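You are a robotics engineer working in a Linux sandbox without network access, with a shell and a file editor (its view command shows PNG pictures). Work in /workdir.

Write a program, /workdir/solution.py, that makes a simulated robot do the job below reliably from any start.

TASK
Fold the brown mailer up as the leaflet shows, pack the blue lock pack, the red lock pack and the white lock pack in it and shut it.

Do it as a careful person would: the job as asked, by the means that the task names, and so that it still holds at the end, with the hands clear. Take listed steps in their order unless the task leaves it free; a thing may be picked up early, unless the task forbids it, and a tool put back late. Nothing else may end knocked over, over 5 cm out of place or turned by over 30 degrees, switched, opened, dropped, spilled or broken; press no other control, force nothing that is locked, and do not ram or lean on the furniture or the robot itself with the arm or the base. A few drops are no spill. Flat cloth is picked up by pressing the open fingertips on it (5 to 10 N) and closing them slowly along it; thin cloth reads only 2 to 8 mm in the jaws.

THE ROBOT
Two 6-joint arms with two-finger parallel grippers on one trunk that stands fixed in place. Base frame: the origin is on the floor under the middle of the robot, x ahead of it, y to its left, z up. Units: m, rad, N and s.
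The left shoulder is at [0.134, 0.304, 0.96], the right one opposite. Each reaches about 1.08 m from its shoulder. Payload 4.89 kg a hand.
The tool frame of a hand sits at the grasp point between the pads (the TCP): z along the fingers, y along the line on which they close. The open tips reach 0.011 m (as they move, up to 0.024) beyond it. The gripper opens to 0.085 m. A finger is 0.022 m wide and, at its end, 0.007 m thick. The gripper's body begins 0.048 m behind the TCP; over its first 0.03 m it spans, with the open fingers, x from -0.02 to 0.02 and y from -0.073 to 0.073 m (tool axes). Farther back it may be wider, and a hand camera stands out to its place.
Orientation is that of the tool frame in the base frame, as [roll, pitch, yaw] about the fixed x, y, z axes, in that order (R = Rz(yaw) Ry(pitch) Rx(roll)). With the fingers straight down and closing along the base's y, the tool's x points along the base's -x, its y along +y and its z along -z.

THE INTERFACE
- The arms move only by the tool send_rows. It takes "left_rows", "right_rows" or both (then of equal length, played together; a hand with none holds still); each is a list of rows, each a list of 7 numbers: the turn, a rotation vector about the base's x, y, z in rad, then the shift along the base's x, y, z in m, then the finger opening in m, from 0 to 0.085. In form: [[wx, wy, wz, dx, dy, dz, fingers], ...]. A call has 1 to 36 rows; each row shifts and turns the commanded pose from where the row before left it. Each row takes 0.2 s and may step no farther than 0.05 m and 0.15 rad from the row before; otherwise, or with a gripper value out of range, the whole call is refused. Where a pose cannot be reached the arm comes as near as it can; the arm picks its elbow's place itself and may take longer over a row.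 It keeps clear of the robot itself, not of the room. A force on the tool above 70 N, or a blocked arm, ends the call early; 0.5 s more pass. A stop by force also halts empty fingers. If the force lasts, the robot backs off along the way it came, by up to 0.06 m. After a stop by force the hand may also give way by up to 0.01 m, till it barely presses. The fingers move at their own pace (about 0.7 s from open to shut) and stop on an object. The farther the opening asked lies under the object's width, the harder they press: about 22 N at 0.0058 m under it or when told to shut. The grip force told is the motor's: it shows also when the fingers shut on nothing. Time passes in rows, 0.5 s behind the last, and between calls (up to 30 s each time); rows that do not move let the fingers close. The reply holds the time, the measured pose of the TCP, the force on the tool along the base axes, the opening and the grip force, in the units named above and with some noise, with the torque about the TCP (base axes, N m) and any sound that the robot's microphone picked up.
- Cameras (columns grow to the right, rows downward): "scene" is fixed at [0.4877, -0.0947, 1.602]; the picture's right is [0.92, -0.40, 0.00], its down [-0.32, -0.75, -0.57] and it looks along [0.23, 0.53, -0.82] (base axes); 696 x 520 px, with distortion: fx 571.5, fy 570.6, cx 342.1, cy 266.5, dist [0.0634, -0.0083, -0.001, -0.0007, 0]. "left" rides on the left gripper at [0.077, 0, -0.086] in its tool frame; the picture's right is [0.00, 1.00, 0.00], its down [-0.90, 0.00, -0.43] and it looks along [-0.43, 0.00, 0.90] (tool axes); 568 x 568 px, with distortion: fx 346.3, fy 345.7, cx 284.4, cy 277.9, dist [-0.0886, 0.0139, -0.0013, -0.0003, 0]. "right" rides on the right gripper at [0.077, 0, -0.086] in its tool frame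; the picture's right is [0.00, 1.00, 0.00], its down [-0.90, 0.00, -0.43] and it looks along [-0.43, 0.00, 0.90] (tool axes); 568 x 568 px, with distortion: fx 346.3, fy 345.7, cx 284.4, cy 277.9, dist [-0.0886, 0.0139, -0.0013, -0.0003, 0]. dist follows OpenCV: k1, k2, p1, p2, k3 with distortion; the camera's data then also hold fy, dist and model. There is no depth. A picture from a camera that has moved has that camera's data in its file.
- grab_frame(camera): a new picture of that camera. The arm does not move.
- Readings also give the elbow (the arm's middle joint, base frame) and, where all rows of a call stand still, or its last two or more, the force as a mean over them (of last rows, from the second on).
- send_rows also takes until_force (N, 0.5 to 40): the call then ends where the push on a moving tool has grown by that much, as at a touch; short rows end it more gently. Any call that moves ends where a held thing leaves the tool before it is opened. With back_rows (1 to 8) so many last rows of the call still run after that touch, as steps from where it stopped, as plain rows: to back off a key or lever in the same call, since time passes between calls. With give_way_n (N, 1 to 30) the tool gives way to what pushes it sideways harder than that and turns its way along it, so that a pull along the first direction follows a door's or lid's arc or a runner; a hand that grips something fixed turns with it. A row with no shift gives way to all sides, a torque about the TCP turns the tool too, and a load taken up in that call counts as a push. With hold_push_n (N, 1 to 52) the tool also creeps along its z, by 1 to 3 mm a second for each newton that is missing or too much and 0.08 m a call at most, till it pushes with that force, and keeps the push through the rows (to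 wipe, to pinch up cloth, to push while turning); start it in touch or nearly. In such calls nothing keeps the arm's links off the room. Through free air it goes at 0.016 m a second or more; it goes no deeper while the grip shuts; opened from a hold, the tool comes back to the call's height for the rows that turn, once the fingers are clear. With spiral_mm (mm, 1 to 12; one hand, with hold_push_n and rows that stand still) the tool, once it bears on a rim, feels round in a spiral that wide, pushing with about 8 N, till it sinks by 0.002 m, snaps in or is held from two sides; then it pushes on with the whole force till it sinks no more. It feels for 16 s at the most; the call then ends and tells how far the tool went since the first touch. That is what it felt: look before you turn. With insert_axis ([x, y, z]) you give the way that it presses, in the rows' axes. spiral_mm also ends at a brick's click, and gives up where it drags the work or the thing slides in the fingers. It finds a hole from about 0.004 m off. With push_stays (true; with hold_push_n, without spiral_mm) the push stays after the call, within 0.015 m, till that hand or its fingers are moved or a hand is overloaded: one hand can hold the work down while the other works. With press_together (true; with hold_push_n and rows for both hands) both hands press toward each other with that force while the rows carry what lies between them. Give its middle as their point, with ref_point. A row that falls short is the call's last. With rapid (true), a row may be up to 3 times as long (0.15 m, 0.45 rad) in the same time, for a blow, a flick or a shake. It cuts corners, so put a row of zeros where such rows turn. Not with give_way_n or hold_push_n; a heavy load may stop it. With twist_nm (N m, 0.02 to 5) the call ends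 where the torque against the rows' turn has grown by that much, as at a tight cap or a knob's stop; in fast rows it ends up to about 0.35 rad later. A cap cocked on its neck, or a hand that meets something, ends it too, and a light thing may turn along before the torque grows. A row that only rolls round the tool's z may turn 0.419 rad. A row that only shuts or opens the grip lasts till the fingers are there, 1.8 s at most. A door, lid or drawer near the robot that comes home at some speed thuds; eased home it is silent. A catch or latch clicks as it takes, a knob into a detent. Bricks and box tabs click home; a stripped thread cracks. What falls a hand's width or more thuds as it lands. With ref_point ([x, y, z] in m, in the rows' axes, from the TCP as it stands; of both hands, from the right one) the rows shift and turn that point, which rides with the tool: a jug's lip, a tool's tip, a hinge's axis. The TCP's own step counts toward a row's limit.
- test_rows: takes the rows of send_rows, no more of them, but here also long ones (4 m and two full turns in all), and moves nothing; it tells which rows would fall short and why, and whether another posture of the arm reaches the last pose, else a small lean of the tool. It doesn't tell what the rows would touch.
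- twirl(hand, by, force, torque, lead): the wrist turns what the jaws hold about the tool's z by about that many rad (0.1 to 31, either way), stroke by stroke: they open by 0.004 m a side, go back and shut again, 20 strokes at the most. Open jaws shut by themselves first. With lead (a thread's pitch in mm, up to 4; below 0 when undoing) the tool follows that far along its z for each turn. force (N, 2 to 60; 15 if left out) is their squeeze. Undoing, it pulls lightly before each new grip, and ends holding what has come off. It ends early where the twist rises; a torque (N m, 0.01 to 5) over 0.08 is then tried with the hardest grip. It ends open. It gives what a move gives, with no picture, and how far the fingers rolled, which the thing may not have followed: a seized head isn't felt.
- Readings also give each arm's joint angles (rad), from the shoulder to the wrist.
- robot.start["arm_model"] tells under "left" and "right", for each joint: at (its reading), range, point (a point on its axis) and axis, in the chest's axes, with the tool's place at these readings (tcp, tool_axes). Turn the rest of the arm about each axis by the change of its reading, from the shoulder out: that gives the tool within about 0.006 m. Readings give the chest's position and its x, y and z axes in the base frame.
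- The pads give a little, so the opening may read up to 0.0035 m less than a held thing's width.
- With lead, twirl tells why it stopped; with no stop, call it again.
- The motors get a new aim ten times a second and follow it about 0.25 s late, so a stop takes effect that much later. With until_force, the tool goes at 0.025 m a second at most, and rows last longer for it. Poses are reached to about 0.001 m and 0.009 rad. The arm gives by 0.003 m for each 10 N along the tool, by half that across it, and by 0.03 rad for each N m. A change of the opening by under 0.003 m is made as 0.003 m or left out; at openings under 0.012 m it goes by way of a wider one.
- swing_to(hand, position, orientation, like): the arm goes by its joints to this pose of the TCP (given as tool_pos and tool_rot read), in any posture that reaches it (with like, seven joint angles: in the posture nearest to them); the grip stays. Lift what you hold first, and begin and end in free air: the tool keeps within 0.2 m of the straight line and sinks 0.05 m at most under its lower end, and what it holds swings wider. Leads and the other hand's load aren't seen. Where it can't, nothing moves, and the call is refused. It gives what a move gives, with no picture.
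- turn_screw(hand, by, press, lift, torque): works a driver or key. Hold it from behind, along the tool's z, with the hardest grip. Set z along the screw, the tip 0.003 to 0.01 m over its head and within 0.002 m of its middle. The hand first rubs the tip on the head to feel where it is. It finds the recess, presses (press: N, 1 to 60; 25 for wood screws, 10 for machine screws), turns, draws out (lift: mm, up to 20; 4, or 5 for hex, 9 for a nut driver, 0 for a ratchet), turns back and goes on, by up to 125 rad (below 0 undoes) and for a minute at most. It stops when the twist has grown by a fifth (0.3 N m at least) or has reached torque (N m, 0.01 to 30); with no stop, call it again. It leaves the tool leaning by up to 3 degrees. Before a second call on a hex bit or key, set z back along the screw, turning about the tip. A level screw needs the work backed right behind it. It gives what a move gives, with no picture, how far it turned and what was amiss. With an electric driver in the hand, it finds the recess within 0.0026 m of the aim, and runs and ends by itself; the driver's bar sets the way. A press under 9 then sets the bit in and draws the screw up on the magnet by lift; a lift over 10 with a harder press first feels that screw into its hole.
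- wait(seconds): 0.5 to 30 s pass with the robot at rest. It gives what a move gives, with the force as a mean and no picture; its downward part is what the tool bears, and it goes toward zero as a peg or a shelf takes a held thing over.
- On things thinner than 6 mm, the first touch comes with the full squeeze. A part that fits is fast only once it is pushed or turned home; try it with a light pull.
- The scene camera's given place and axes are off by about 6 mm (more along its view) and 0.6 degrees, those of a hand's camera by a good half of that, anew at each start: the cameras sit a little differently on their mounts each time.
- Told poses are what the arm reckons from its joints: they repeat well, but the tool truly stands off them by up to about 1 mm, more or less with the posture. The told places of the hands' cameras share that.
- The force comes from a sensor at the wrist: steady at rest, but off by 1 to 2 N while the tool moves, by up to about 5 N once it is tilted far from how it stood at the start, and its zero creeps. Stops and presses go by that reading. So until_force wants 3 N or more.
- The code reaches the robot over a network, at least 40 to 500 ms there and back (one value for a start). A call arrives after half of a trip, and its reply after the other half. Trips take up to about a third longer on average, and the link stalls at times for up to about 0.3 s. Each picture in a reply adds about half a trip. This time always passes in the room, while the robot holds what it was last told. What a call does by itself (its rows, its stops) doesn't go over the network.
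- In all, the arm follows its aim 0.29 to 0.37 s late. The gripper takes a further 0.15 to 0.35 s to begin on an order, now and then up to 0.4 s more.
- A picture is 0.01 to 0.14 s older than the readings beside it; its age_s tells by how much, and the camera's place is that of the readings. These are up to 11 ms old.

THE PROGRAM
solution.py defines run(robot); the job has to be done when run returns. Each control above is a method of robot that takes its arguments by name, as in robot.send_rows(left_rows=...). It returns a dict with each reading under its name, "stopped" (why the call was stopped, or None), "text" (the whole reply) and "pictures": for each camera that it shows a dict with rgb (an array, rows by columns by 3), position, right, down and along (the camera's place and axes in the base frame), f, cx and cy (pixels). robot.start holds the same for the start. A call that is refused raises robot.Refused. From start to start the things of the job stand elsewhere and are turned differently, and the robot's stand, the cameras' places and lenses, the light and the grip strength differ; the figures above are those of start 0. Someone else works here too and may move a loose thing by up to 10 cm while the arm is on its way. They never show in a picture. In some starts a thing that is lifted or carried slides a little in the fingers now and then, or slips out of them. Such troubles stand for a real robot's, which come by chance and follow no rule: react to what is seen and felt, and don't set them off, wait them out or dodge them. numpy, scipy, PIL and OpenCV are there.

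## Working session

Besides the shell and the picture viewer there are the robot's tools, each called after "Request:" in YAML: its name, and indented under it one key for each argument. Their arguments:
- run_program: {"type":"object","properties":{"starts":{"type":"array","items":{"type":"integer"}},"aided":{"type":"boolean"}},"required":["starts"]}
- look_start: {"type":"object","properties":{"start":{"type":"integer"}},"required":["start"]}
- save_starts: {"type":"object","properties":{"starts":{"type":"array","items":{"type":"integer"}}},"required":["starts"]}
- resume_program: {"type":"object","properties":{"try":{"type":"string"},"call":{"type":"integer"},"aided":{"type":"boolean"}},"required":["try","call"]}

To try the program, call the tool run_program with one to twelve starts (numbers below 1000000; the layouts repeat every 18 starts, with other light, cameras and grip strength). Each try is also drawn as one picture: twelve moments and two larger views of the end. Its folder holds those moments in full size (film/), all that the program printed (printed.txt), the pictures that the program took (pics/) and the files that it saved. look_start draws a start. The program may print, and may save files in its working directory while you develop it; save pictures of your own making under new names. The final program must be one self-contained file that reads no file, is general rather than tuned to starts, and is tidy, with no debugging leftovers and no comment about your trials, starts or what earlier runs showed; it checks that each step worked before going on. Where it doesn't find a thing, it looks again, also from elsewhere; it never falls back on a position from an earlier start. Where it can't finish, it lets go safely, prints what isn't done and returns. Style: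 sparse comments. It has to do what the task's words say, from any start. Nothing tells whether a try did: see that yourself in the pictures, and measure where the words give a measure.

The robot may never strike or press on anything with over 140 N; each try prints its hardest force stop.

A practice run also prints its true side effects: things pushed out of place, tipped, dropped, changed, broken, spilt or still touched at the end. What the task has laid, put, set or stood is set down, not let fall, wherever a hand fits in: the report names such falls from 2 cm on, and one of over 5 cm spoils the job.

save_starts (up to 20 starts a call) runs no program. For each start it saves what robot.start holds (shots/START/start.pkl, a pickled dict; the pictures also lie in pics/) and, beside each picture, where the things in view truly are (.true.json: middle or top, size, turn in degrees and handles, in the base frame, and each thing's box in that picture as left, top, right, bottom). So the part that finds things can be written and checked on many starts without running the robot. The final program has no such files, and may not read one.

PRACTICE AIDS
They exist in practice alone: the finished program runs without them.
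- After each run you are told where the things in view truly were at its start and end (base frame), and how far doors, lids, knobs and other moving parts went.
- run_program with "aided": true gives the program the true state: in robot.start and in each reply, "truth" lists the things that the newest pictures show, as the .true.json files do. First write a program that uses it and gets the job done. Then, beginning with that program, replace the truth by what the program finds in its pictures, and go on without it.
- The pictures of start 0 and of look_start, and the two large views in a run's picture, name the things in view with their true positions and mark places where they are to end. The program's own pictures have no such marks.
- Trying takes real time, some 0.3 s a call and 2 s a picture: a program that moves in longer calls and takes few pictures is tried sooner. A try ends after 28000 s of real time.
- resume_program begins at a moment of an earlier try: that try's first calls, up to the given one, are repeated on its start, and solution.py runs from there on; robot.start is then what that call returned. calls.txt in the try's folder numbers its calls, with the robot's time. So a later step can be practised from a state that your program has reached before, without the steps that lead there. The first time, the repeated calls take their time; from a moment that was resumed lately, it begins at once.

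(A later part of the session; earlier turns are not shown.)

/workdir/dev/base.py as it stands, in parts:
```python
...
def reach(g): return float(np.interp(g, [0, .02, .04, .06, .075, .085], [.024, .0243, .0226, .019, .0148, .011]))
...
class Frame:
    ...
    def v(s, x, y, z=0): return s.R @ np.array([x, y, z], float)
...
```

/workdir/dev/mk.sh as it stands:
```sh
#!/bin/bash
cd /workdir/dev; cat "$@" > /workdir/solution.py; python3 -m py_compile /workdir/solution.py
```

View /workdir/start0/pics/000_scene.png

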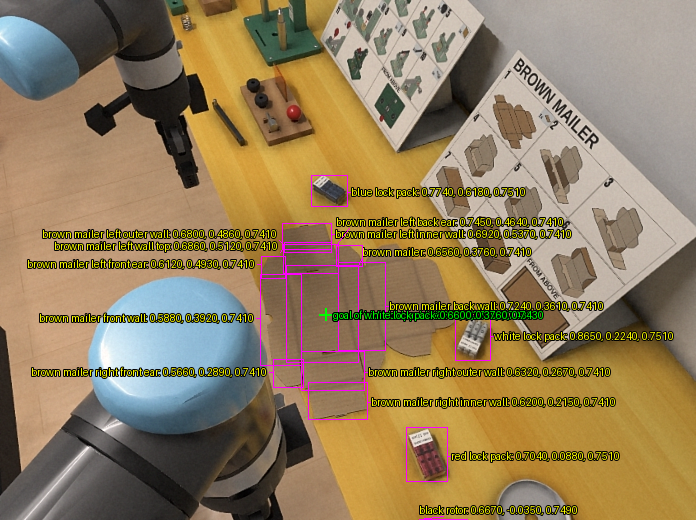

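View /workdir/dev/blank.png

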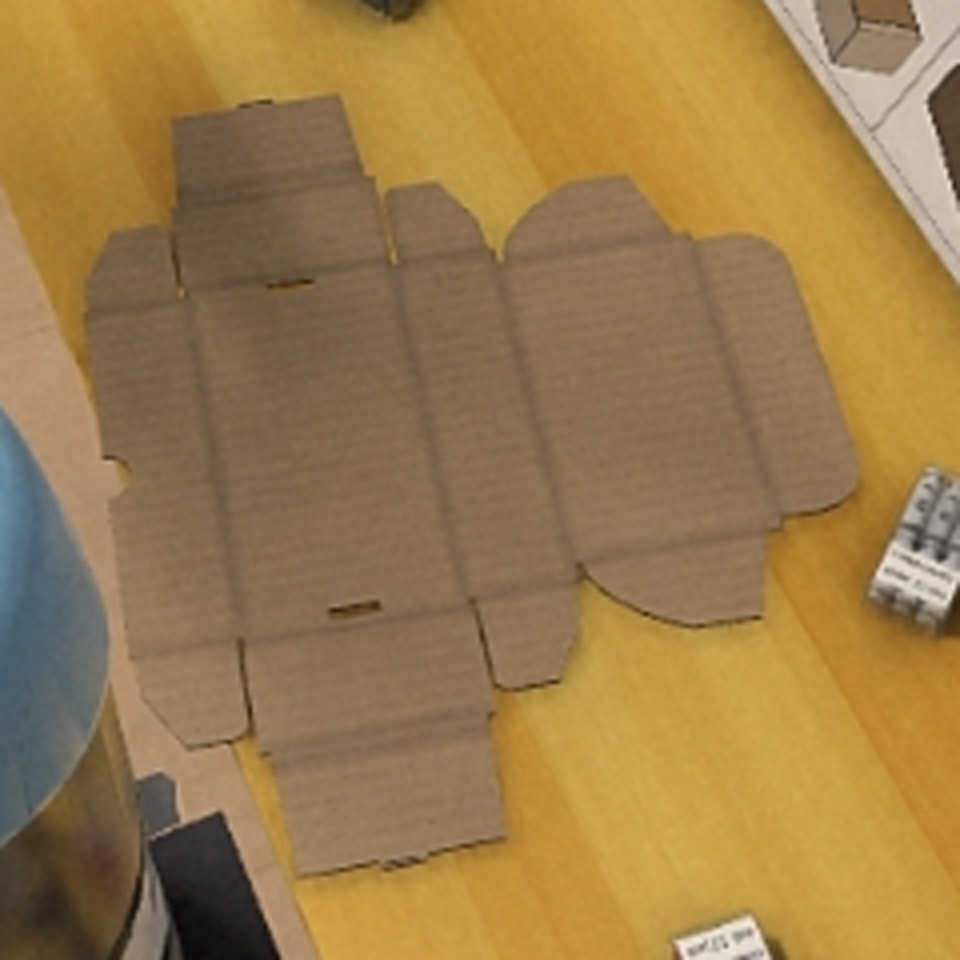

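View /workdir/dev/leaf.png

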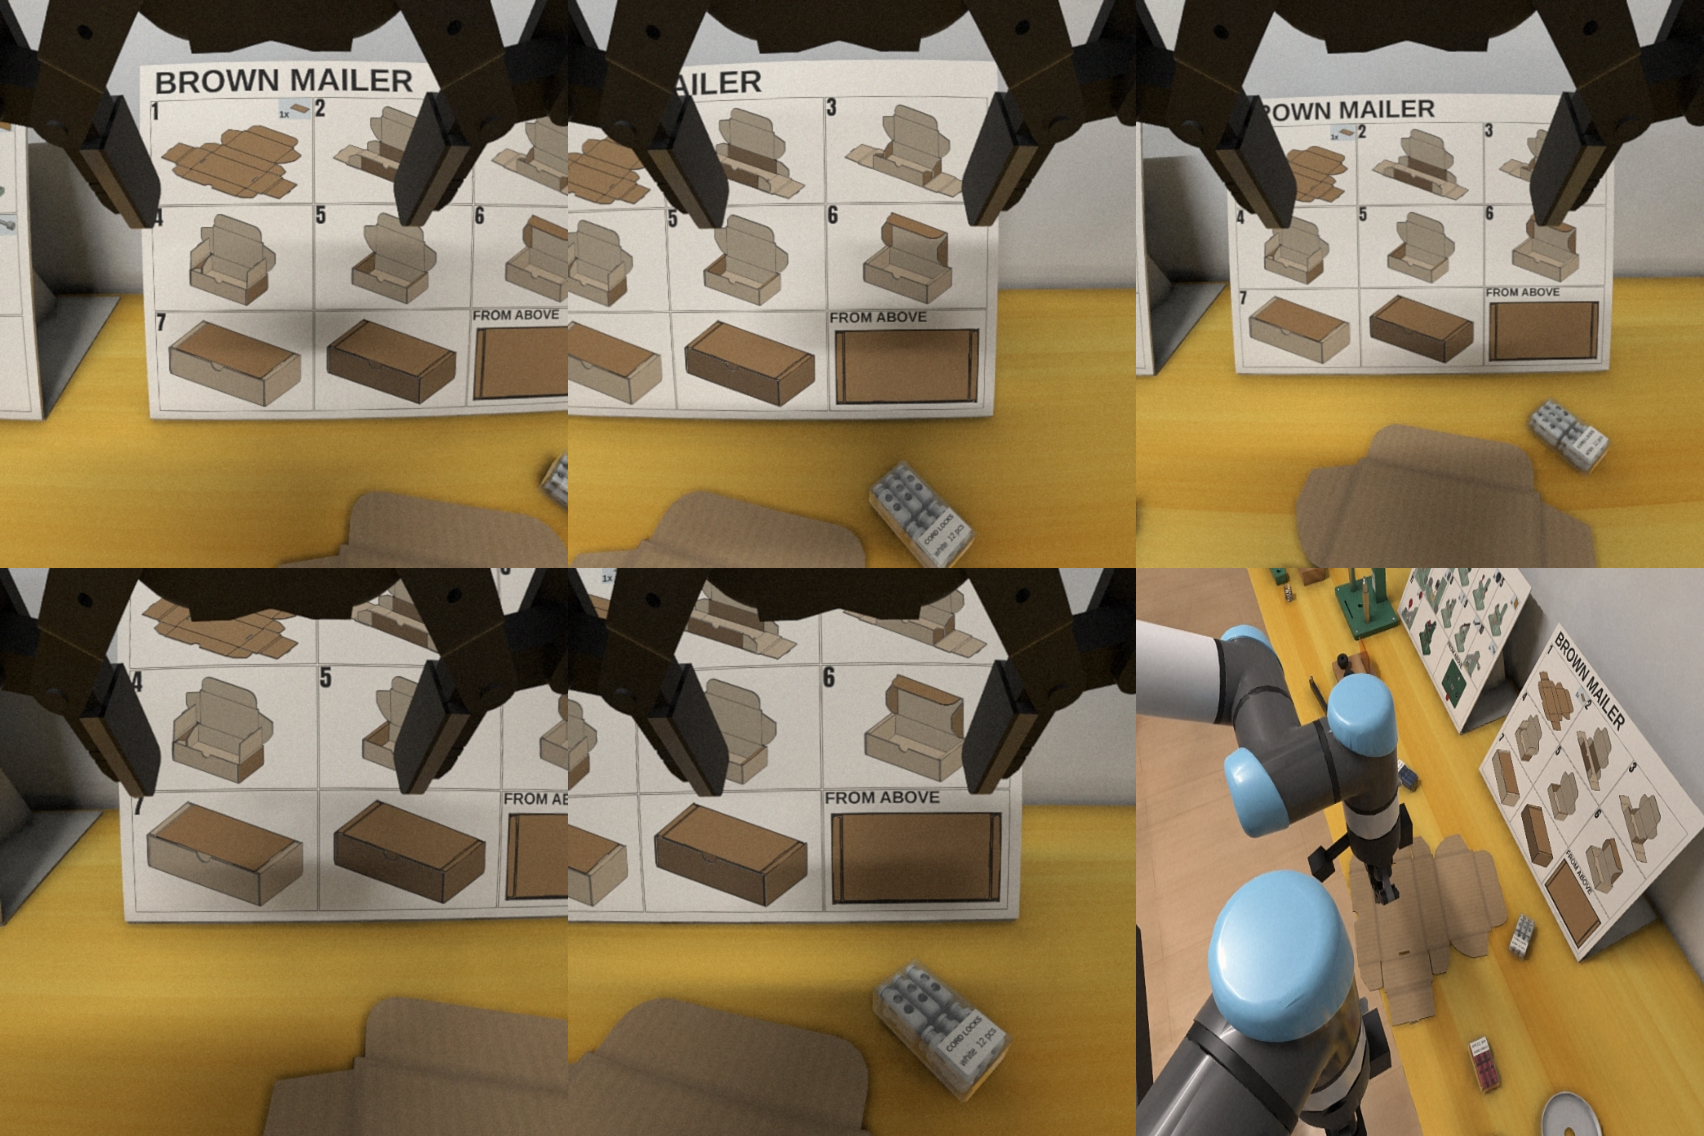

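View /workdir/dev/grip.png

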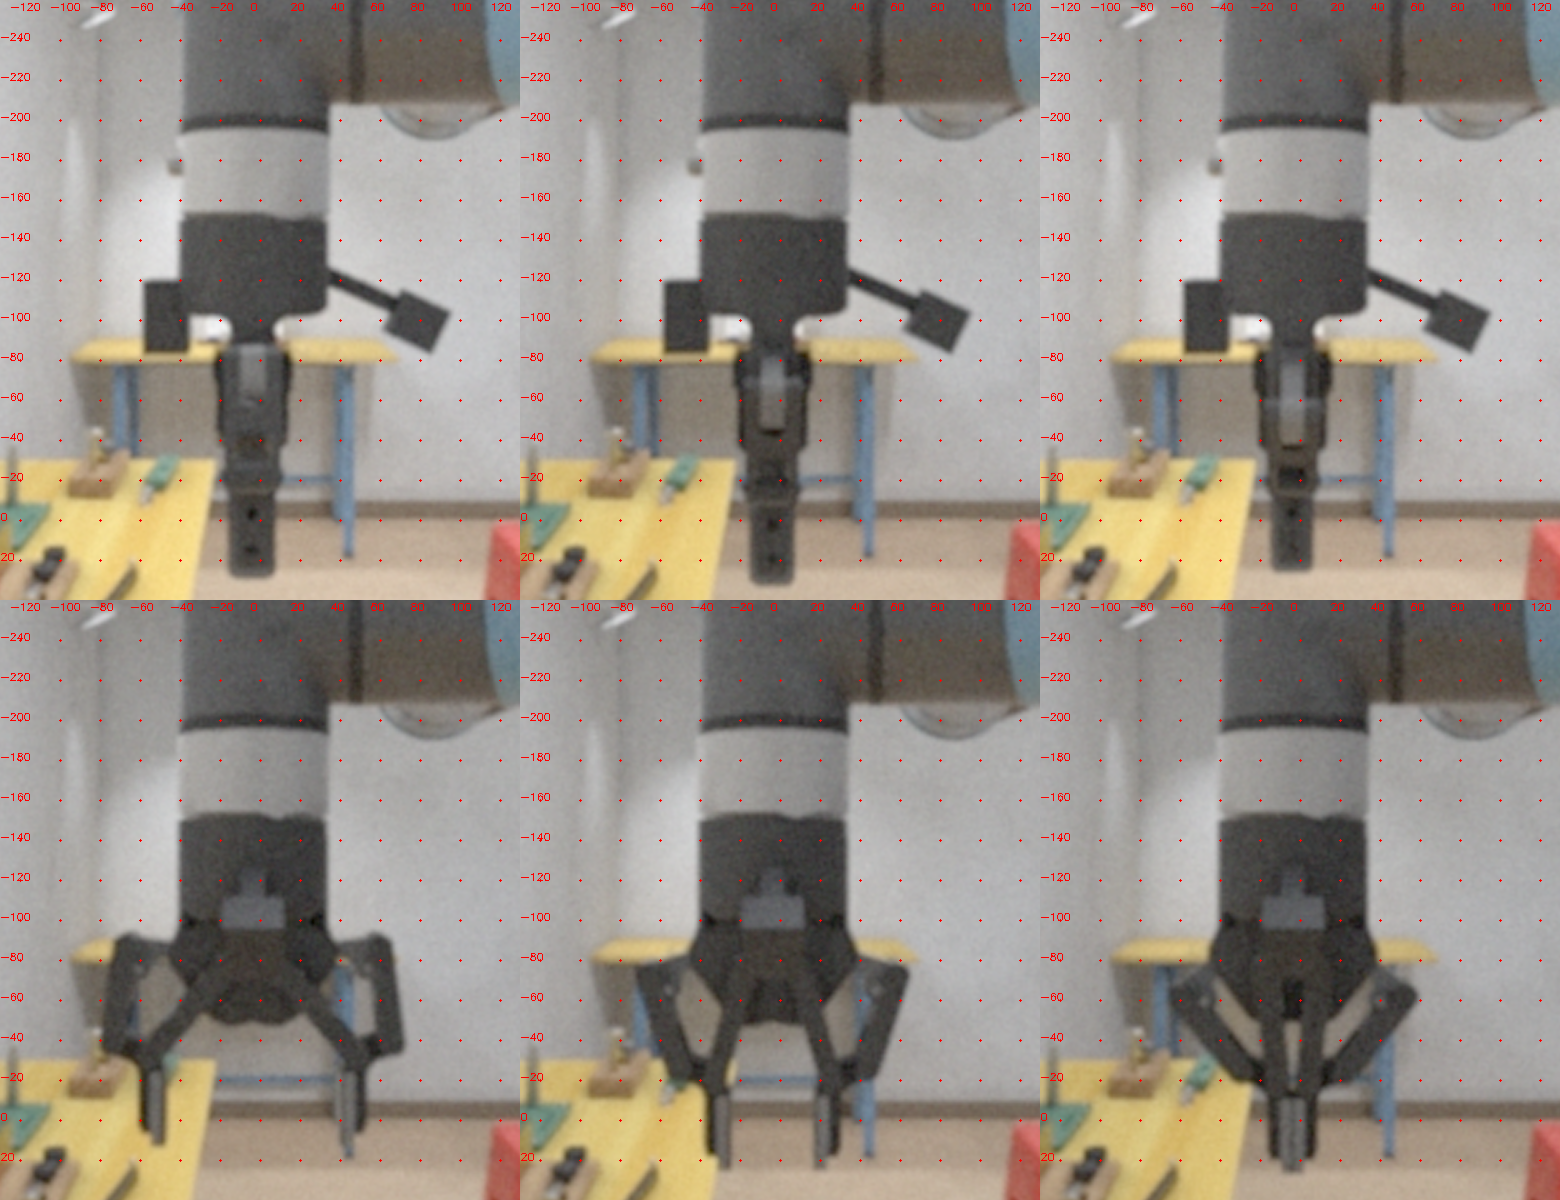

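View /workdir/dev/lay.png

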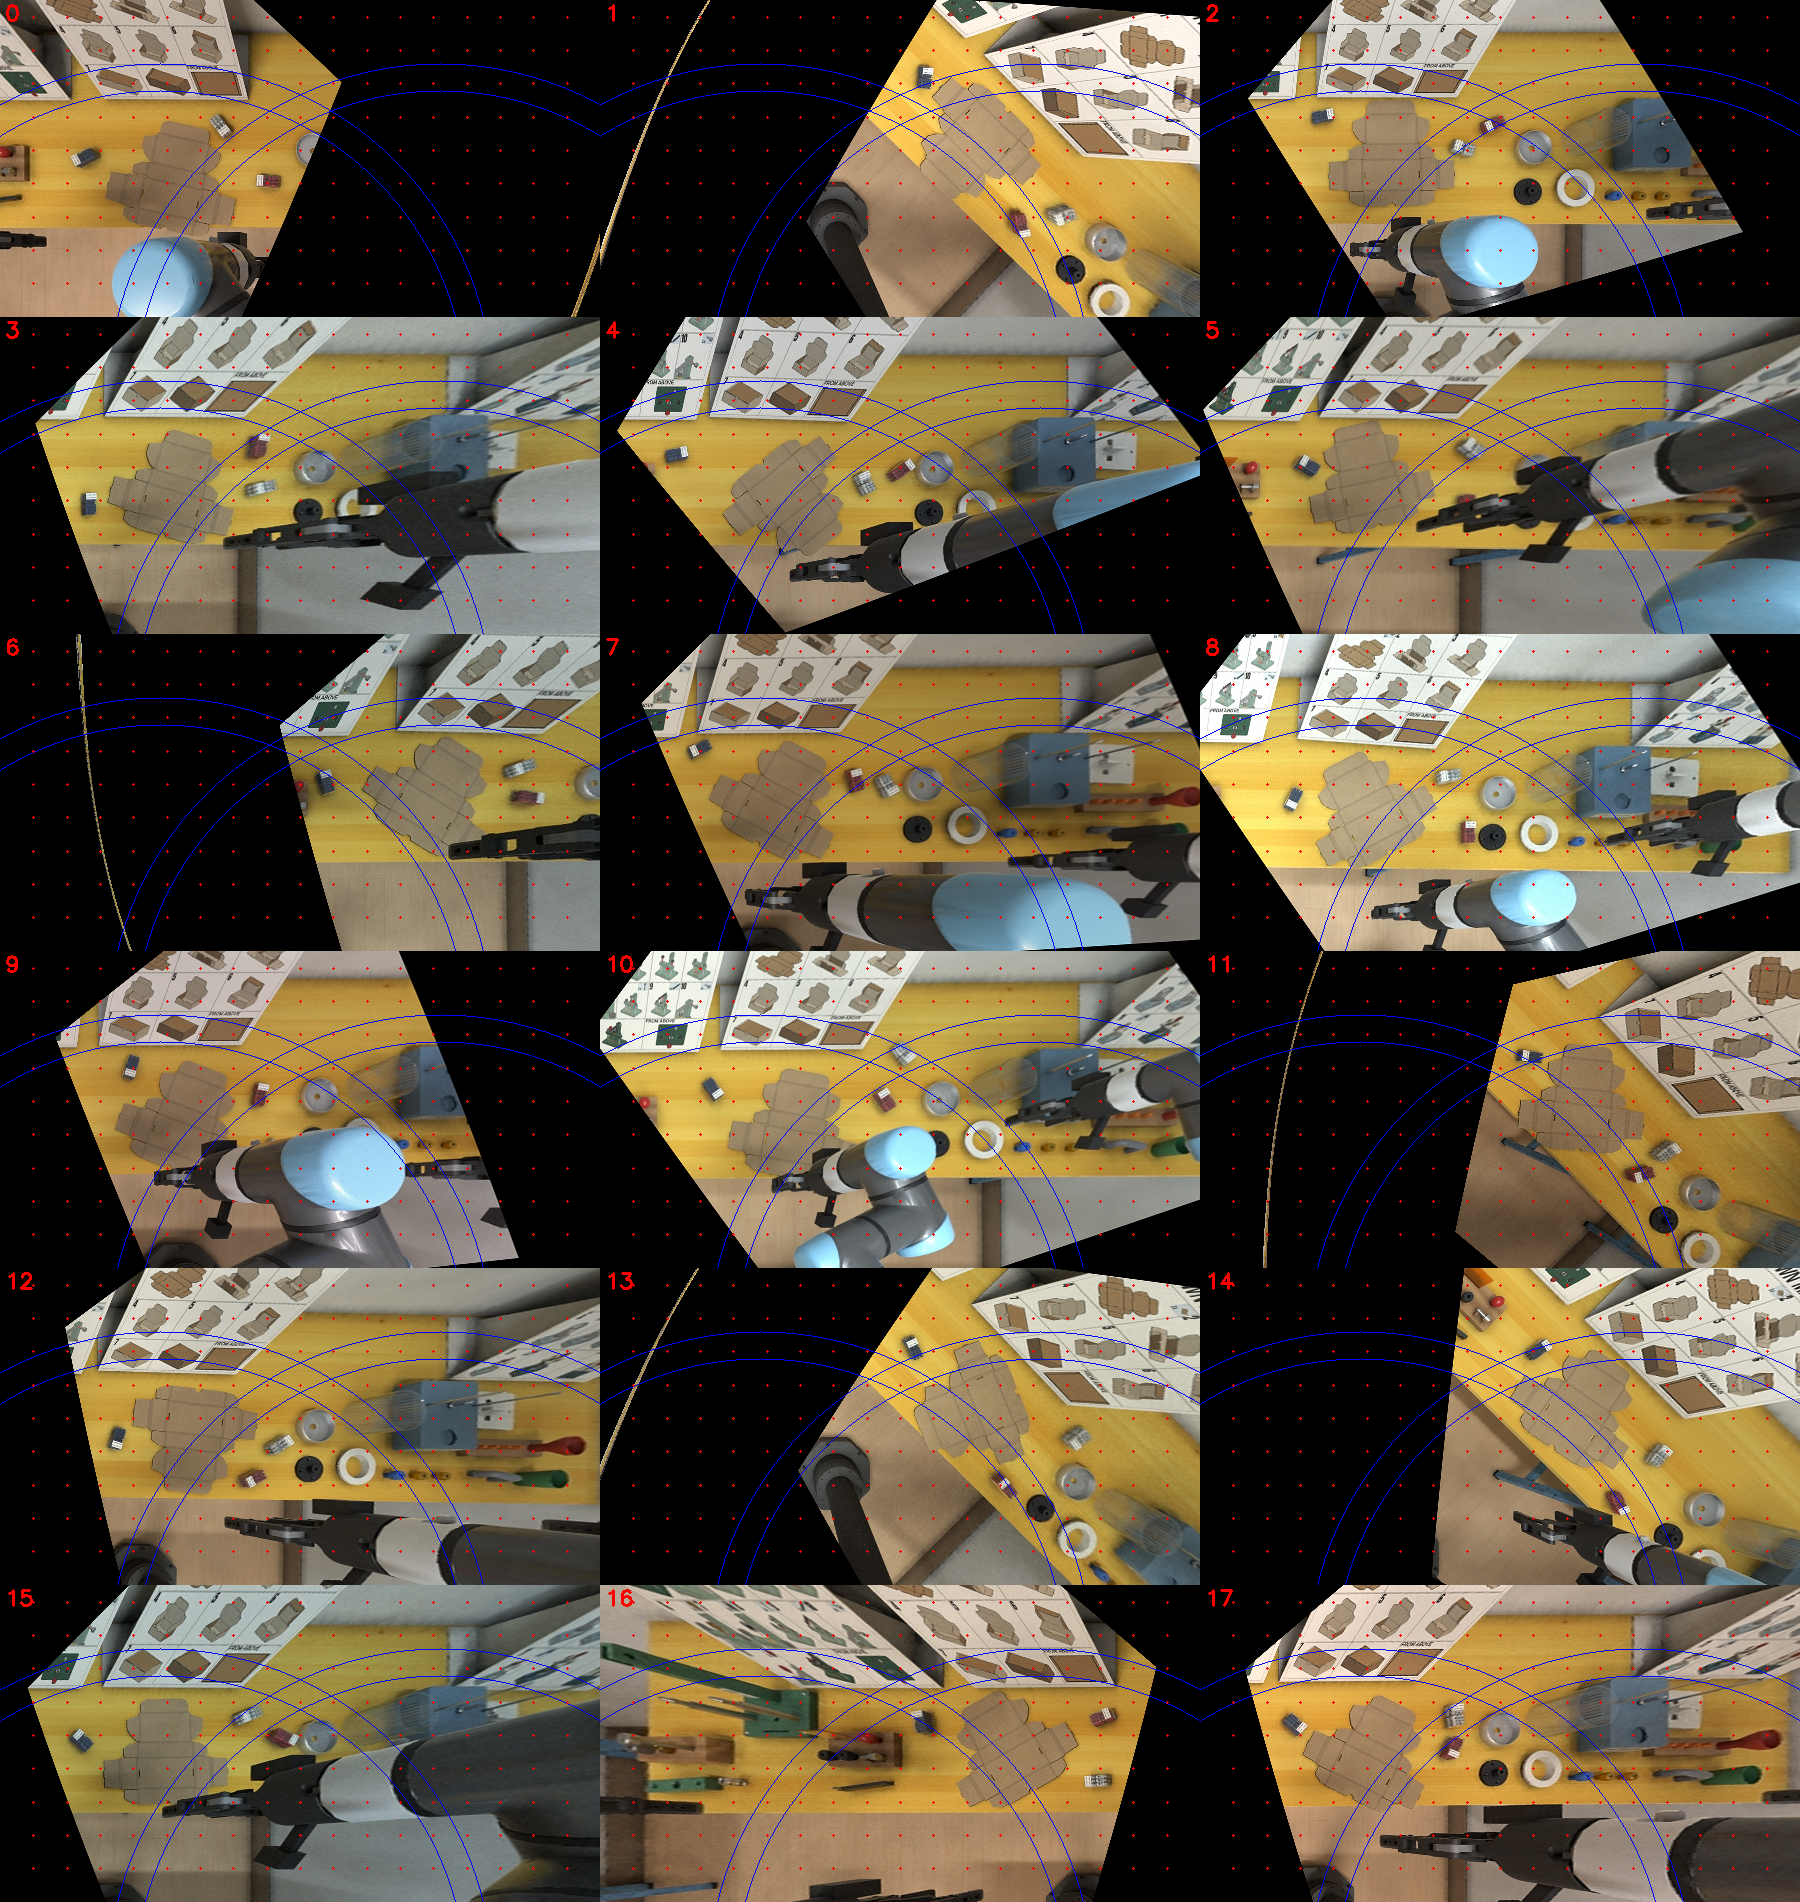

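```bash
cd /workdir
cat > dev/core.py <<'EOF'
import math
import numpy as np
import cv2
from scipy.spatial.transform import Rotation

HANDS = ('left', 'right')
OTHER = {'left': 'right', 'right': 'left'}
SIDE = {'left': -1, 'right': 1}
UP = np.array([0.0, 0.0, 1.0])
OPEN = 85.0


class Trouble(Exception):
    pass


# Lengths are in mm and angles in degrees, except where the robot is spoken to.
def vec(*a):
    return np.array(a, float)


def unit(v):
    return np.asarray(v, float) / np.linalg.norm(v)


def sin(a):
    return math.sin(math.radians(a))


def cos(a):
    return math.cos(math.radians(a))


def heading(a):
    return vec(cos(a), sin(a), 0)


def bearing(v):
    return math.degrees(math.atan2(v[1], v[0]))


def wrap(a):
    return (a + 180) % 360 - 180


def turn(axis, a):
    return Rotation.from_rotvec(unit(axis) * math.radians(a)).as_matrix()


def tool(camera, lean_to=0.0, lean=0.0):
    """Fingers down with the camera towards one bearing, then leant so that the wrist goes towards another."""
    x = heading(camera)
    return turn(heading(lean_to + 90), lean) @ np.column_stack([x, np.cross(-UP, x), -UP])


def tool_angles(R):
    lean, lean_to = math.degrees(math.acos(np.clip(-R[2, 2], -1, 1))), bearing(-R[:, 2])
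    return bearing(turn(heading(lean_to + 90), -lean) @ R[:, 0]), lean_to, lean


def tip_length(gap):
    return float(np.interp(gap, [0, 20, 40, 60, 75, 85], [24, 24.3, 22.6, 19, 14.8, 11]))


class Pose:
    """A hand's pose, given by the point midway between its fingertips."""

    def __init__(self, tip, R, gap):
        self.tip, self.R, self.gap = np.asarray(tip, float), R, float(gap)

    @property
    def tcp(self):
        return self.tip - self.R[:, 2] * tip_length(self.gap)

    def moved(self, d):
        return Pose(self.tip + d, self.R, self.gap)

    def back(self, d):
        return self.moved(-d * self.R[:, 2])

    def opened(self, gap):
        return Pose(self.tip, self.R, gap)


class Frame:
    """A frame that lies on the bench top."""

    def __init__(self, origin, yaw):
        self.o, self.yaw, self.R = np.asarray(origin, float), wrap(yaw), turn(UP, yaw)

    def at(self, *p):
        return self.o + np.asarray(p[0] if len(p) == 1 else (p + (0,))[:3], float) @ self.R.T

    def local(self, p):
        return (np.asarray(p, float) - self.o) @ self.R

    def pose(self, tip, R, gap):
        return Pose(self.at(tip), self.R @ R, gap)

    def sub(self, x, y, yaw):
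        return Frame(self.at(x, y), self.yaw + yaw)


class Rig:
    def __init__(self, robot):
        self.robot, self.last = robot, robot.start
        self.base = {h: 1000 * np.array(robot.start['arm_model'][h][0]['point']) for h in ()}
        self.base = {'left': vec(60, 420, 960), 'right': vec(60, -420, 960)}
        if 'left_tool_pos' not in self.last:
            self.last = robot.wait(seconds=0.5)
        self.aim = {h: self.measured(h) for h in HANDS}

    def measured(self, h, gap=None):
        R = Rotation.from_euler('xyz', self.last[h + '_tool_rot']).as_matrix()
        gap = min(OPEN, max(0.0, self.gap(h))) if gap is None else gap
        return Pose(1000 * np.array(self.last[h + '_tool_pos']) + R[:, 2] * tip_length(gap), R, gap)

    def gap(self, h):
        return 1000 * self.last[h + '_finger_gap']

    def force(self, h):
        return np.array(self.last.get(h + '_mean force', self.last[h + '_ft_force']))

    def wait(self, seconds):
        self.last = self.robot.wait(seconds=seconds)

    def joints(self, h, pose):
        """Joint angles with the elbow up and the arm's corner points, or None out of reach."""
        s, z = SIDE[h], pose.R[:, 2]
        wrist = pose.tcp - 242 * z - self.base[h]
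        far = math.hypot(wrist[0], wrist[1])
        if far < 170:
            return None
        swing = math.atan2(wrist[1], wrist[0]) - s * math.asin(134 / far)
        out = vec(math.cos(swing), math.sin(swing), 0)
        across = s * np.cross(UP, out)
        pitch = math.atan2(z @ out, -z[2])
        link = out * math.cos(pitch) + UP * math.sin(pitch)
        knee = wrist - 100 * link
        c = ((knee @ out) ** 2 + knee[2] ** 2 - 425 ** 2 - 392 ** 2) / (2 * 425 * 392)
        if abs(c) > 0.995:
            return None
        q3 = math.acos(c)
        q2 = math.atan2(knee @ out, knee[2]) - math.atan2(392 * math.sin(q3), 425 + 392 * c)
        q6 = s * math.atan2(np.cross(-link, pose.R[:, 0]) @ z, -link @ pose.R[:, 0])
        q = vec(s * swing, q2, q3, q2 + q3 + pitch, math.acos(np.clip(z @ across, -1, 1)), q6)
        elbow = 425 * (out * math.sin(q2) + UP * math.cos(q2))
        return q, self.base[h] + np.array([elbow, knee - 134 * across, knee, wrist])

    def reaches(self, h, *poses):
        found = [self.joints(h, p) for p in poses]
        return all(f is not None and f[0][2] < 2.8 and f[0][3] < 4.65 and abs(f[0][5]) < 2.98 for f in found)

    def move(self, h, *poses, step=45.0, swing=8.0, rest=0, **options):
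        """Goes through the poses in straight lines and tells why it was stopped, if it was."""
        rows, reached, a = [], [], self.aim[h]
        for b in poses:
            w = Rotation.from_matrix(b.R @ a.R.T).as_rotvec()
            n = max(1, math.ceil(max(np.linalg.norm(b.tip - a.tip), np.linalg.norm(b.tcp - a.tcp)) / step - 1e-6),
                    math.ceil(math.degrees(np.linalg.norm(w)) / swing - 1e-6))
            before = a
            for i in range(1, n + 1):
                now = Pose(a.tip + (b.tip - a.tip) * i / n, Rotation.from_rotvec(w * i / n).as_matrix() @ a.R, b.gap)
                shift = (b.tcp - a.tcp) / n if a.gap != b.gap else now.tcp - before.tcp
                rows.append([float(x) for x in (*(w / n), *(shift / 1000), b.gap / 1000)])
                reached.append(now)
                before = now
            a = b
        rows += [[0.0] * 6 + [a.gap / 1000]] * rest
        reached += [a] * rest
        for i in range(0, len(rows), 36):
            self.last = self.robot.send_rows(**{h + '_rows': rows[i:i + 36]}, **options)
            aim = self.aim[h] = reached[min(i + 36, len(rows)) - 1]
            if self.last['stopped']:
                self.aim = {k: self.measured(k, self.aim[k].gap) for k in HANDS}
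                return self.last['stopped']
            there = self.measured(h, aim.gap)
            if np.linalg.norm(there.tcp - aim.tcp) > 5 + np.linalg.norm(self.force(h)):
                print('SHORT', h, np.round(there.tcp - aim.tcp), self.last['text'][-300:])
                self.aim[h] = there
                return 'out of reach'
        return None

    def route(self, h, a, b):
        """Poses from a to b that turn the camera the way round that the wrist allows."""
        ends = []
        for p in (a, b):
            camera, lean_to, lean = tool_angles(p.R)
            found = self.joints(h, p)
            home = bearing(self.base[h] - p.tcp + 242 * p.R[:, 2])
            near = home + (-SIDE[h] * math.degrees(found[0][5]) if found else wrap(camera - home))
            ends.append((camera, near, heading(lean_to) * lean, home))
        (c0, n0, l0, h0), (c1, n1, l1, h1) = ends
        change = (n1 - h1) - (n0 - h0) + wrap(h1 - h0)
        change += wrap(c1 - c0 - change)
        n = max(1, math.ceil(max(abs(change), np.linalg.norm(l1 - l0)) / 8), math.ceil(np.linalg.norm(b.tip - a.tip) / 40))
        way = []
        for t in np.arange(1, n + 1) / n:
            lean = l0 + (l1 - l0) * t
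            way.append(Pose(a.tip + (b.tip - a.tip) * t, tool(c0 + change * t, bearing(lean), np.linalg.norm(lean)), b.gap))
        return way

    def travel(self, h, *poses, **options):
        way, a = [], self.aim[h]
        for b in poses:
            way += self.route(h, a, b)
            a = b
        stopped = self.move(h, *way, swing=8.5, **options)
        if stopped:
            raise Trouble(f'the {h} hand was stopped on its way: {stopped}')
EOF
cat > dev/dbg.py <<'EOF'

import pickle
TRUTH = {}
def note(rep):
    tr = rep.get('truth')
    if isinstance(tr, dict): tr = tr.get('things', tr)
    new = {}
    for t in tr or []: new[t['name'].replace('brown mailer ', '')] = t
    TRUTH.update(new); return new
def snap(rig, cam='scene', tag='', save=None):
    rep = rig.robot.grab_frame(camera=cam); new = note(rep)
    if save: pickle.dump((rep['pictures'][cam], new), open(save + '.pkl', 'wb'))
    m = TRUTH['brown mailer']
    a = {''.join(w[0] for w in k.split()): t['now'] for k, t in sorted(new.items()) if 'now' in t}
    print(f"[{rig.last['time']:.0f}] {tag}", np.round(np.array(m['centre']) * 1000), m['yaw'], m['tilt'], ' '.join(f'{k}={v:.0f}' for k, v in a.items() if abs(v) > 1), '' if 'brown mailer' in new else 'STALE')
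    return rep['pictures'][cam]
def true_frame():
    m = TRUTH['brown mailer']; return Frame([m['centre'][0] * 1000, m['centre'][1] * 1000, 740], m['yaw'])
def say(rig, h, tag, M=None, F0=0):
    p = rig.measured(h, rig.aim[h].gap); R = np.eye(3) if M is None else M.R
    print(f"[{rig.last['time']:.0f}] {tag} {h[0]} err={np.round((p.tip - rig.aim[h].tip) @ R, 1)} F={np.round((rig.force(h) - F0) @ R, 1)} gap={rig.gap(h):.1f}", rig.last['stopped'] or '', rig.last.get('sound') or rig.last.get('sounds') or '')
EOF
python3 - <<'EOF'
import pickle,sys
sys.path.insert(0,'/workdir/dev')
from core import *
d=pickle.load(open('/workdir/shots/0/start.pkl','rb'))
print(d.keys()); print(d['arm_model']['left'].keys() if isinstance(d['arm_model']['left'],dict) else d['arm_model']['left'])
print(d['arm_model']['left'])
class R: start=d
rig=Rig(R)
for h in HANDS:
    for cam in (180,150,210):
        p=Pose(vec(600,0,900),tool(cam),0); print(h,cam,round(bearing(rig.base[h]-p.tip)),np.round(np.degrees(rig.joints(h,p)[0][5])))
for k in (1,6):
    d=pickle.load(open(f'/workdir/shots/{k}/start.pkl','rb')); print(d['chest position'],d['chest axes'],d['left_tool_pos'],d['right_tool_pos'])
EOF
```

```text
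dict_keys(['stopped', 'text', 'time', 'left_tool_pos', 'left_tool_rot', 'left_ft_force', 'left_moment', 'left_finger_gap', 'left_grasp_force', 'left_joint angles', 'left_elbow', 'right_tool_pos', 'right_tool_rot', 'right_ft_force', 'right_moment', 'right_finger_gap', 'right_grasp_force', 'right_joint angles', 'right_elbow', 'chest position', 'chest axes', 'pictures', 'arm_model'])
dict_keys(['at', 'range', 'point', 'axis', 'slides', 'tcp', 'tool_axes'])
{'at': [-0.56601, -0.00942, 0.0, 1.96419, 1.95529, 1.57097, -0.56601], 'range': [[-2.96706, 2.96706], [-1.65806, 1.95477], [0.0, 0.0], [0.03491, 2.86234], [-1.15192, 4.76475], [-2.96706, 2.96706], [-3.05433, 3.05433]], 'point': [[0.06, 0.42, 0.0], [0.134, 0.3035, 0.0], [0.134, 0.3035, 0.0], [0.0604, 0.412, 0.425], [0.3672, 0.6068, 0.2781], [0.4353, 0.4996, 0.2781], [0.5197, 0.5533, 0.1782]], 'axis': [[0.0, 0.0, -1.0], [-0.5362, 0.8441, 0.0], [0.0, 0.0, 0.0], [-0.5362, 0.8441, 0.0], [0.5362, -0.8441, 0.0], [0.8441, 0.5362, 0.0005], [-0.0003, -0.0004, 1.0]], 'slides': [False, False, False, False, False, False, False], 'tcp': [0.5197, 0.5534, 0.0361], 'tool_axes': [[-1.0, 0.0001, -0.0003], [0.0001, 1.0, 0.0004], [0.0003, 0.0004, -1.0]]}
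left 180 142 27.0
left 150 142 -3.0
left 210 142 57.0
right 180 -142 27.0
right 150 -142 57.0
right 210 -142 -3.0
[0.0, 0.0, 0.9601] [[1.0, 0.0, 0.0], [0.0, 1.0, 0.0], [0.0, 0.0, 1.0]] [0.5606, 0.0006, 1.0087] [0.4665, -0.4725, 1.0506]
[0.0001, 0.0001, 0.9601] [[1.0, 0.0004, 0.0], [-0.0004, 1.0, 0.0], [0.0, 0.0, 1.0]] [0.5567, -0.0649, 1.0767] [0.4385, -0.5783, 1.0546]
```

```bash
cd /workdir; cat > dev/ops.py <<'EOF'


BOARD = 3.0
WALL_Y, SIDE_X = 46.4, 88.3


def press(rig, h, pose, force, give=2.0):
    """Sets the fingertips on the card at pose and pushes down with about that force."""
    rig.move(h, pose.moved(8 * UP), step=25, rest=4)
    zero, depth = rig.force(h)[2], 0.75 * force / give
    for _ in range(3):
        rig.move(h, pose.moved(-depth * UP), step=5, rest=3)
        felt = rig.force(h)[2] - zero
        if abs(felt - force) < 0.15 * force:
            break
        depth += np.clip((force - felt) / max(give, felt / depth), -5, 6)
    print('press', h, round(depth, 1), round(felt, 1))
    return felt


def hold(rig, h, pose, force=28):
    rig.travel(h, pose.back(90), pose.moved(20 * UP))
    return press(rig, h, pose, force, 2.2)


def let_go(rig, h, back=90):
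    rig.move(h, rig.aim[h].moved(25 * UP), step=10)
    rig.move(h, rig.aim[h].back(back))


def behind(M, R, hinge, out, angle, radius, clear=0.0):
    """The shut fingertips against the outer face of a flap that stands at this angle."""
    along = out * cos(angle) + UP * sin(angle)
    normal = out * sin(angle) - UP * cos(angle)
    stand = BOARD / 2 + clear + 7 * abs(normal @ R[:, 1]) + 11 * abs(normal @ R[:, 0])
    return M.pose(hinge + radius * along + stand * normal, R, 0)


def scoop(rig, h, M, R, hinge, out, length, bite=12):
    """Takes the fingertips down past the end of a flap that overhangs the bench and in under it."""
    under = M.pose(hinge + (length - bite) * out - (bite + 15) * UP, R, 0)
    rig.travel(h, under.back(170), under.back(60))
    rig.move(h, under, step=20, rest=3)


def arc(a, b, step=8):
    return np.linspace(a, b, max(1, math.ceil(abs(b - a) / step)) + 1)[1:]
EOF
cat > dev/t1.py <<'EOF'

def drag(rig, h, M, goal, force):
    change = wrap(goal.yaw - M.yaw)
    mid = M.yaw + change / 2; home = bearing(rig.base[h] - M.o)
    cam = min((90, -90), key=lambda c: abs(wrap(mid + c - home)))
    pose = M.pose(vec(0, 10, BOARD), tool(cam), OPEN)
    rig.travel(h, pose.moved(100 * UP), pose.moved(20 * UP))
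    press(rig, h, pose, force, 2.6)
    z = rig.aim[h].tip[2] - M.o[2]
    c0, c1 = M.at(0, 35), goal.at(0, 35)
    way = []
    for t in np.linspace(0, 1, 21)[1:]:
        F = Frame(c0 + (c1 - c0) * t, M.yaw + change * t)
        way.append(F.pose(vec(0, -25, z), tool(cam), OPEN))
    rig.move(h, *way, step=10, swing=3, rest=3); say(rig, h, 'dragged', goal)
    let_go(rig, h)

def run(robot):
    rig = Rig(robot); snap(rig)
    near, far = 'left', 'right'; s = SIDE[near]
    B = Frame(vec(572, 300, 740), -90)
    rig.travel(far, B.pose(vec(330, -120, 250), tool(-60), 0))
    goal = B.sub(20, 35, -90 * s)
    for force in (10, 20, 15):
        M = true_frame(); e = goal.local(M.o)
        if np.linalg.norm(e) < 4 and abs(wrap(goal.yaw - M.yaw)) < 2: break
        drag(rig, near, M, goal, force); snap(rig, near, 'drag')
    print('goal', goal.o, goal.yaw)
EOF
dev/mk.sh core.py dbg.py ops.py t1.py
```

```text
(no output)
```

Request:
run_program:
  starts: [0]
  aided: true

```text
start 0: the program ran to its end; ended at 68 s after 29 calls; force stops 0; side effects: none; picture: runs/015_start0/film.png
truly, at the start (base frame, m): brown mailer middle [0.656, 0.376, 0.741], turned -103.0 degrees; blue lock pack middle [0.774, 0.618, 0.751], turned -153.0 degrees; brown mailer inside top [0.66, 0.376, 0.743], turned -103.0 degrees; red lock pack middle [0.704, 0.088, 0.751], turned 175.0 degrees; white lock pack middle [0.865, 0.224, 0.751], turned -52.0 degrees; brown mailer left front ear middle [0.612, 0.493, 0.741], turned to -0.0 degrees (shut 90.0, open 0.0); brown mailer left wall top middle [0.686, 0.512, 0.741], turned to -0.0 degrees (shut 90.0, open 0.0); brown mailer left inner wall middle [0.692, 0.537, 0.741], turned to 0.0 degrees (shut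 90.0, open 0.0); brown mailer left outer wall middle [0.68, 0.486, 0.741], turned to -0.0 degrees (shut 90.0, open 0.0); brown mailer front wall middle [0.588, 0.392, 0.741], turned to 0.0 degrees (shut 90.0, open 0.0); brown mailer left back ear middle [0.745, 0.464, 0.741], turned to 0.0 degrees (shut 90.0, open 0.0); brown mailer right front ear middle [0.566, 0.289, 0.741], turned to -0.0 degrees (shut 90.0, open 0.0); brown mailer back wall middle [0.724, 0.361, 0.741], turned to -0.0 degrees (shut 90.0, open 0.0); black rotor middle [0.667, -0.035, 0.749], turned -78.0 degrees; brown mailer right inner wall middle [0.62, 0.215, 0.741], turned to 0.0 degrees (shut 90.0, open 0.0); brown mailer right outer wall middle [0.632, 0.267, 0.741], turned to -0.0 degrees (shut 90.0, open 0.0)
truly, at the end (base frame, m): brown mailer middle [0.601, 0.308, 0.741], turned -69.0 degrees; blue lock pack middle [0.774, 0.618, 0.751], turned -153.0 degrees; brown mailer inside top [0.604, 0.309, 0.743], turned -69.0 degrees; red lock pack middle [0.704, 0.088, 0.751], turned 175.0 degrees; white lock pack middle [0.865, 0.224, 0.751], turned -52.0 degrees; brown mailer front wall middle [0.536, 0.283, 0.742], turned to 0.0 degrees (shut 90.0, open 0.0); brown mailer back wall middle [0.666, 0.333, 0.742], turned to 0.0 degrees (shut 90.0, open 0.0); brown mailer right outer wall middle [0.641, 0.203, 0.742], turned to 0.0 degrees (shut 90.0, open 0.0); brown mailer right front ear middle [0.574, 0.186, 0.742], turned to 0.0 degrees (shut 90.0, open 0.0); brown mailer right back ear middle [0.702, 0.234, 0.742], turned to 0.0 degrees (shut 90.0, open 0.0); brown mailer right wall top middle [0.65, 0.178, 0.742], turned to -0.0 degrees (shut 90.0, open 0.0); brown mailer left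 outer wall middle [0.561, 0.412, 0.742], turned to 0.1 degrees (shut 90.0, open 0.0); brown mailer lid middle [0.73, 0.357, 0.742], turned to -0.0 degrees (shut 90.0, open 0.0); brown mailer left front ear middle [0.499, 0.381, 0.742], turned to 0.0 degrees (shut 90.0, open 0.0); brown mailer left back ear middle [0.627, 0.43, 0.742], turned to 0.0 degrees (shut 90.0, open 0.0); brown mailer right inner wall middle [0.66, 0.154, 0.742], turned to -0.0 degrees (shut 90.0, open 0.0)
truly, parts that move: brown mailer left front ear turns from 90 (shut) to 0 (open) degrees: -0 at the start, -0 to -0 on the way, 0 at the end; brown mailer left wall top turns from 90 (shut) to 0 (open) degrees: -0 at the start, -0 to -0 on the way, -0 at the end; brown mailer left inner wall turns from 90 (shut) to 0 (open) degrees: 0 at the start, 0 to 0 on the way, 0 at the end; brown mailer left outer wall turns from 90 (shut) to 0 (open) degrees: -0 at the start, -0 to 0.1 on the way, 0.1 at the end; brown mailer front wall turns from 90 (shut) to 0 (open) degrees: 0 at the start, -0.1 to 0 on the way, 0 at the end; brown mailer left back ear turns from 90 (shut) to 0 (open) degrees: 0 at the start, 0 to 0 on the way, 0 at the end; brown mailer right front ear turns from 90 (shut) to 0 (open) degrees: -0 at the start, -0 to -0 on the way, 0 at the end; brown mailer back wall turns from 90 (shut) to 0 (open) degrees: -0 at the start, -0 to -0 on the way, 0 at the end
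[0]  [656. 376. 741.] -103.0 0  
press left 3.8 10.2
[21] dragged l err=[1.4 1.6 3.1] F=[1.7 0.7 8.5] gap=85.9  
[25] drag [610. 324. 742.] -76.0 0  
press left 8.4 20.0
[44] dragged l err=[1.2 0.8 4.8] F=[ 1.   3.2 11.3] gap=88.2  
[46] drag [605. 317. 742.] -73.0 0  
press left 6.3 15.2
[66] dragged l err=[1.6 1.  3.5] F=[0.8 0.6 9.1] gap=88.2  
[68] drag [601. 308. 741.] -69.0 0  
goal [607. 280. 740.] 0
```

```bash
cd /workdir; cat > dev/t1.py <<'EOF'

def drag(rig, h, M, goal, force, x):
    change = wrap(goal.yaw - M.yaw)
    mid = M.yaw + change / 2; home = bearing(rig.base[h] - M.o)
    cam = min((0, 180), key=lambda c: abs(wrap(mid + c - home)))
    pose = M.pose(vec(x, 0, BOARD), tool(cam), 72)
    rig.travel(h, pose.moved(100 * UP), pose.moved(20 * UP))
    press(rig, h, pose, force, 2.6)
    z = rig.aim[h].tip[2] - M.o[2]
    c0, c1 = M.at(0, 35), goal.at(0, 35)
    way = []
    n = max(3, int(abs(change) / 4))
    for t in np.linspace(0, 1, n + 1)[1:]:
        F = Frame(c0 + (c1 - c0) * t, M.yaw + change * t)
        way.append(F.pose(vec(x, -35, z), tool(cam), 72))
    rig.move(h, *way, step=10, swing=4.1, rest=3); say(rig, h, 'dragged', goal)
    let_go(rig, h)

def run(robot):
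    rig = Rig(robot); snap(rig)
    near, far = 'left', 'right'; s = SIDE[near]
    B = Frame(vec(572, 300, 740), -90)
    rig.travel(far, B.pose(vec(330, -120, 250), tool(-60), 0))
    goal = B.sub(20, 35, -90 * s)
    for force in (12, 12, 12):
        M = true_frame(); e = goal.local(M.o)
        if np.linalg.norm(e) < 4 and abs(wrap(goal.yaw - M.yaw)) < 2: break
        drag(rig, near, M, goal, force, -s * 112); snap(rig, near, 'drag')
    print('goal', goal.o, goal.yaw)
EOF
dev/mk.sh core.py dbg.py ops.py t1.py
```

```text
(no output)
```

Request:
run_program:
  starts: [0]
  aided: true

```text
start 0: the program ran to its end; ended at 40 s after 20 calls; force stops 0; side effects: none; picture: runs/016_start0/film.png
truly, at the start (base frame, m): brown mailer middle [0.656, 0.376, 0.741], turned -103.0 degrees; blue lock pack middle [0.774, 0.618, 0.751], turned -153.0 degrees; brown mailer inside top [0.66, 0.376, 0.743], turned -103.0 degrees; red lock pack middle [0.704, 0.088, 0.751], turned 175.0 degrees; white lock pack middle [0.865, 0.224, 0.751], turned -52.0 degrees; brown mailer left front ear middle [0.612, 0.493, 0.741], turned to -0.0 degrees (shut 90.0, open 0.0); brown mailer left wall top middle [0.686, 0.512, 0.741], turned to -0.0 degrees (shut 90.0, open 0.0); brown mailer left inner wall middle [0.692, 0.537, 0.741], turned to 0.0 degrees (shut 90.0, open 0.0); brown mailer left outer wall middle [0.68, 0.486, 0.741], turned to -0.0 degrees (shut 90.0, open 0.0); brown mailer front wall middle [0.588, 0.392, 0.741], turned to 0.0 degrees (shut 90.0, open 0.0); brown mailer left back ear middle [0.745, 0.464, 0.741], turned to 0.0 degrees (shut 90.0, open 0.0); brown mailer right front ear middle [0.566, 0.289, 0.741], turned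 to -0.0 degrees (shut 90.0, open 0.0); brown mailer back wall middle [0.724, 0.361, 0.741], turned to -0.0 degrees (shut 90.0, open 0.0); black rotor middle [0.667, -0.035, 0.749], turned -78.0 degrees; brown mailer right inner wall middle [0.62, 0.215, 0.741], turned to 0.0 degrees (shut 90.0, open 0.0); brown mailer right outer wall middle [0.632, 0.267, 0.741], turned to -0.0 degrees (shut 90.0, open 0.0)
truly, at the end (base frame, m): brown mailer middle [0.607, 0.279, 0.742], turned -1.0 degrees; brown mailer inside top [0.607, 0.283, 0.743], turned -1.0 degrees; red lock pack middle [0.704, 0.088, 0.751], turned 175.0 degrees; white lock pack middle [0.865, 0.224, 0.751], turned -52.0 degrees; brown mailer right outer wall middle [0.719, 0.277, 0.741], turned to -0.0 degrees (shut 90.0, open 0.0); brown mailer right wall top middle [0.746, 0.277, 0.742], turned to 0.1 degrees (shut 90.0, open 0.0); brown mailer right inner wall middle [0.772, 0.277, 0.742], turned to -0.0 degrees (shut 90.0, open 0.0); brown mailer right back ear middle [0.713, 0.346, 0.742], turned to 0.0 degrees (shut 90.0, open 0.0); brown mailer right front ear middle [0.711, 0.209, 0.742], turned to 0.0 degrees (shut 90.0, open 0.0); brown mailer back wall middle [0.608, 0.349, 0.741], turned to -0.0 degrees (shut 90.0, open 0.0); brown mailer front wall middle [0.606, 0.21, 0.742], turned to 0.0 degrees (shut 90.0, open 0.0); brown mailer right lid wing middle [0.703, 0.417, 0.742], turned to 0.0 degrees (shut 90.0, open 0.0); brown mailer lid middle [0.609, 0.418, 0.742], turned to 0.0 degrees (shut 90.0, open 0.0); brown mailer left outer wall middle [0.495, 0.281, 0.741], turned to -0.0 degrees (shut 90.0, open 0.0); brown mailer left back ear middle [0.504, 0.349, 0.742], turned to 0.0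 degrees (shut 90.0, open 0.0); brown mailer left front ear middle [0.502, 0.212, 0.742], turned to 0.0 degrees (shut 90.0, open 0.0)
truly, parts that move: brown mailer left front ear turns from 90 (shut) to 0 (open) degrees: -0 at the start, -0 to -0 on the way, 0 at the end; brown mailer left wall top turns from 90 (shut) to 0 (open) degrees: -0 at the start, -0 to -0 on the way, -0 at the end; brown mailer left inner wall turns from 90 (shut) to 0 (open) degrees: 0 at the start, 0 to 0 on the way, 0 at the end; brown mailer left outer wall turns from 90 (shut) to 0 (open) degrees: -0 at the start, -0 to -0 on the way, -0 at the end; brown mailer front wall turns from 90 (shut) to 0 (open) degrees: 0 at the start, 0 to 0 on the way, 0 at the end; brown mailer left back ear turns from 90 (shut) to 0 (open) degrees: 0 at the start, 0 to 0 on the way, 0 at the end; brown mailer right front ear turns from 90 (shut) to 0 (open) degrees: -0 at the start, -0 to -0 on the way, 0 at the end; brown mailer back wall turns from 90 (shut) to 0 (open) degrees: -0 at the start, -0 to -0 on the way, -0 at the end
[0]  [656. 376. 741.] -103.0 0  
press left 5.7 10.7
[24] dragged l err=[ 0.4 -0.8  4.8] F=[-0.2 -3.6 10.1] gap=74.1  
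[26] drag [610. 287. 742.] -13.0 0  
press left 6.3 10.9
[38] dragged l err=[ 0.7 -1.9  5.2] F=[-0.3 -4.  11. ] gap=74.1  
[40] drag [607. 279. 742.] -1.0 0  
goal [607. 280. 740.] 0
```

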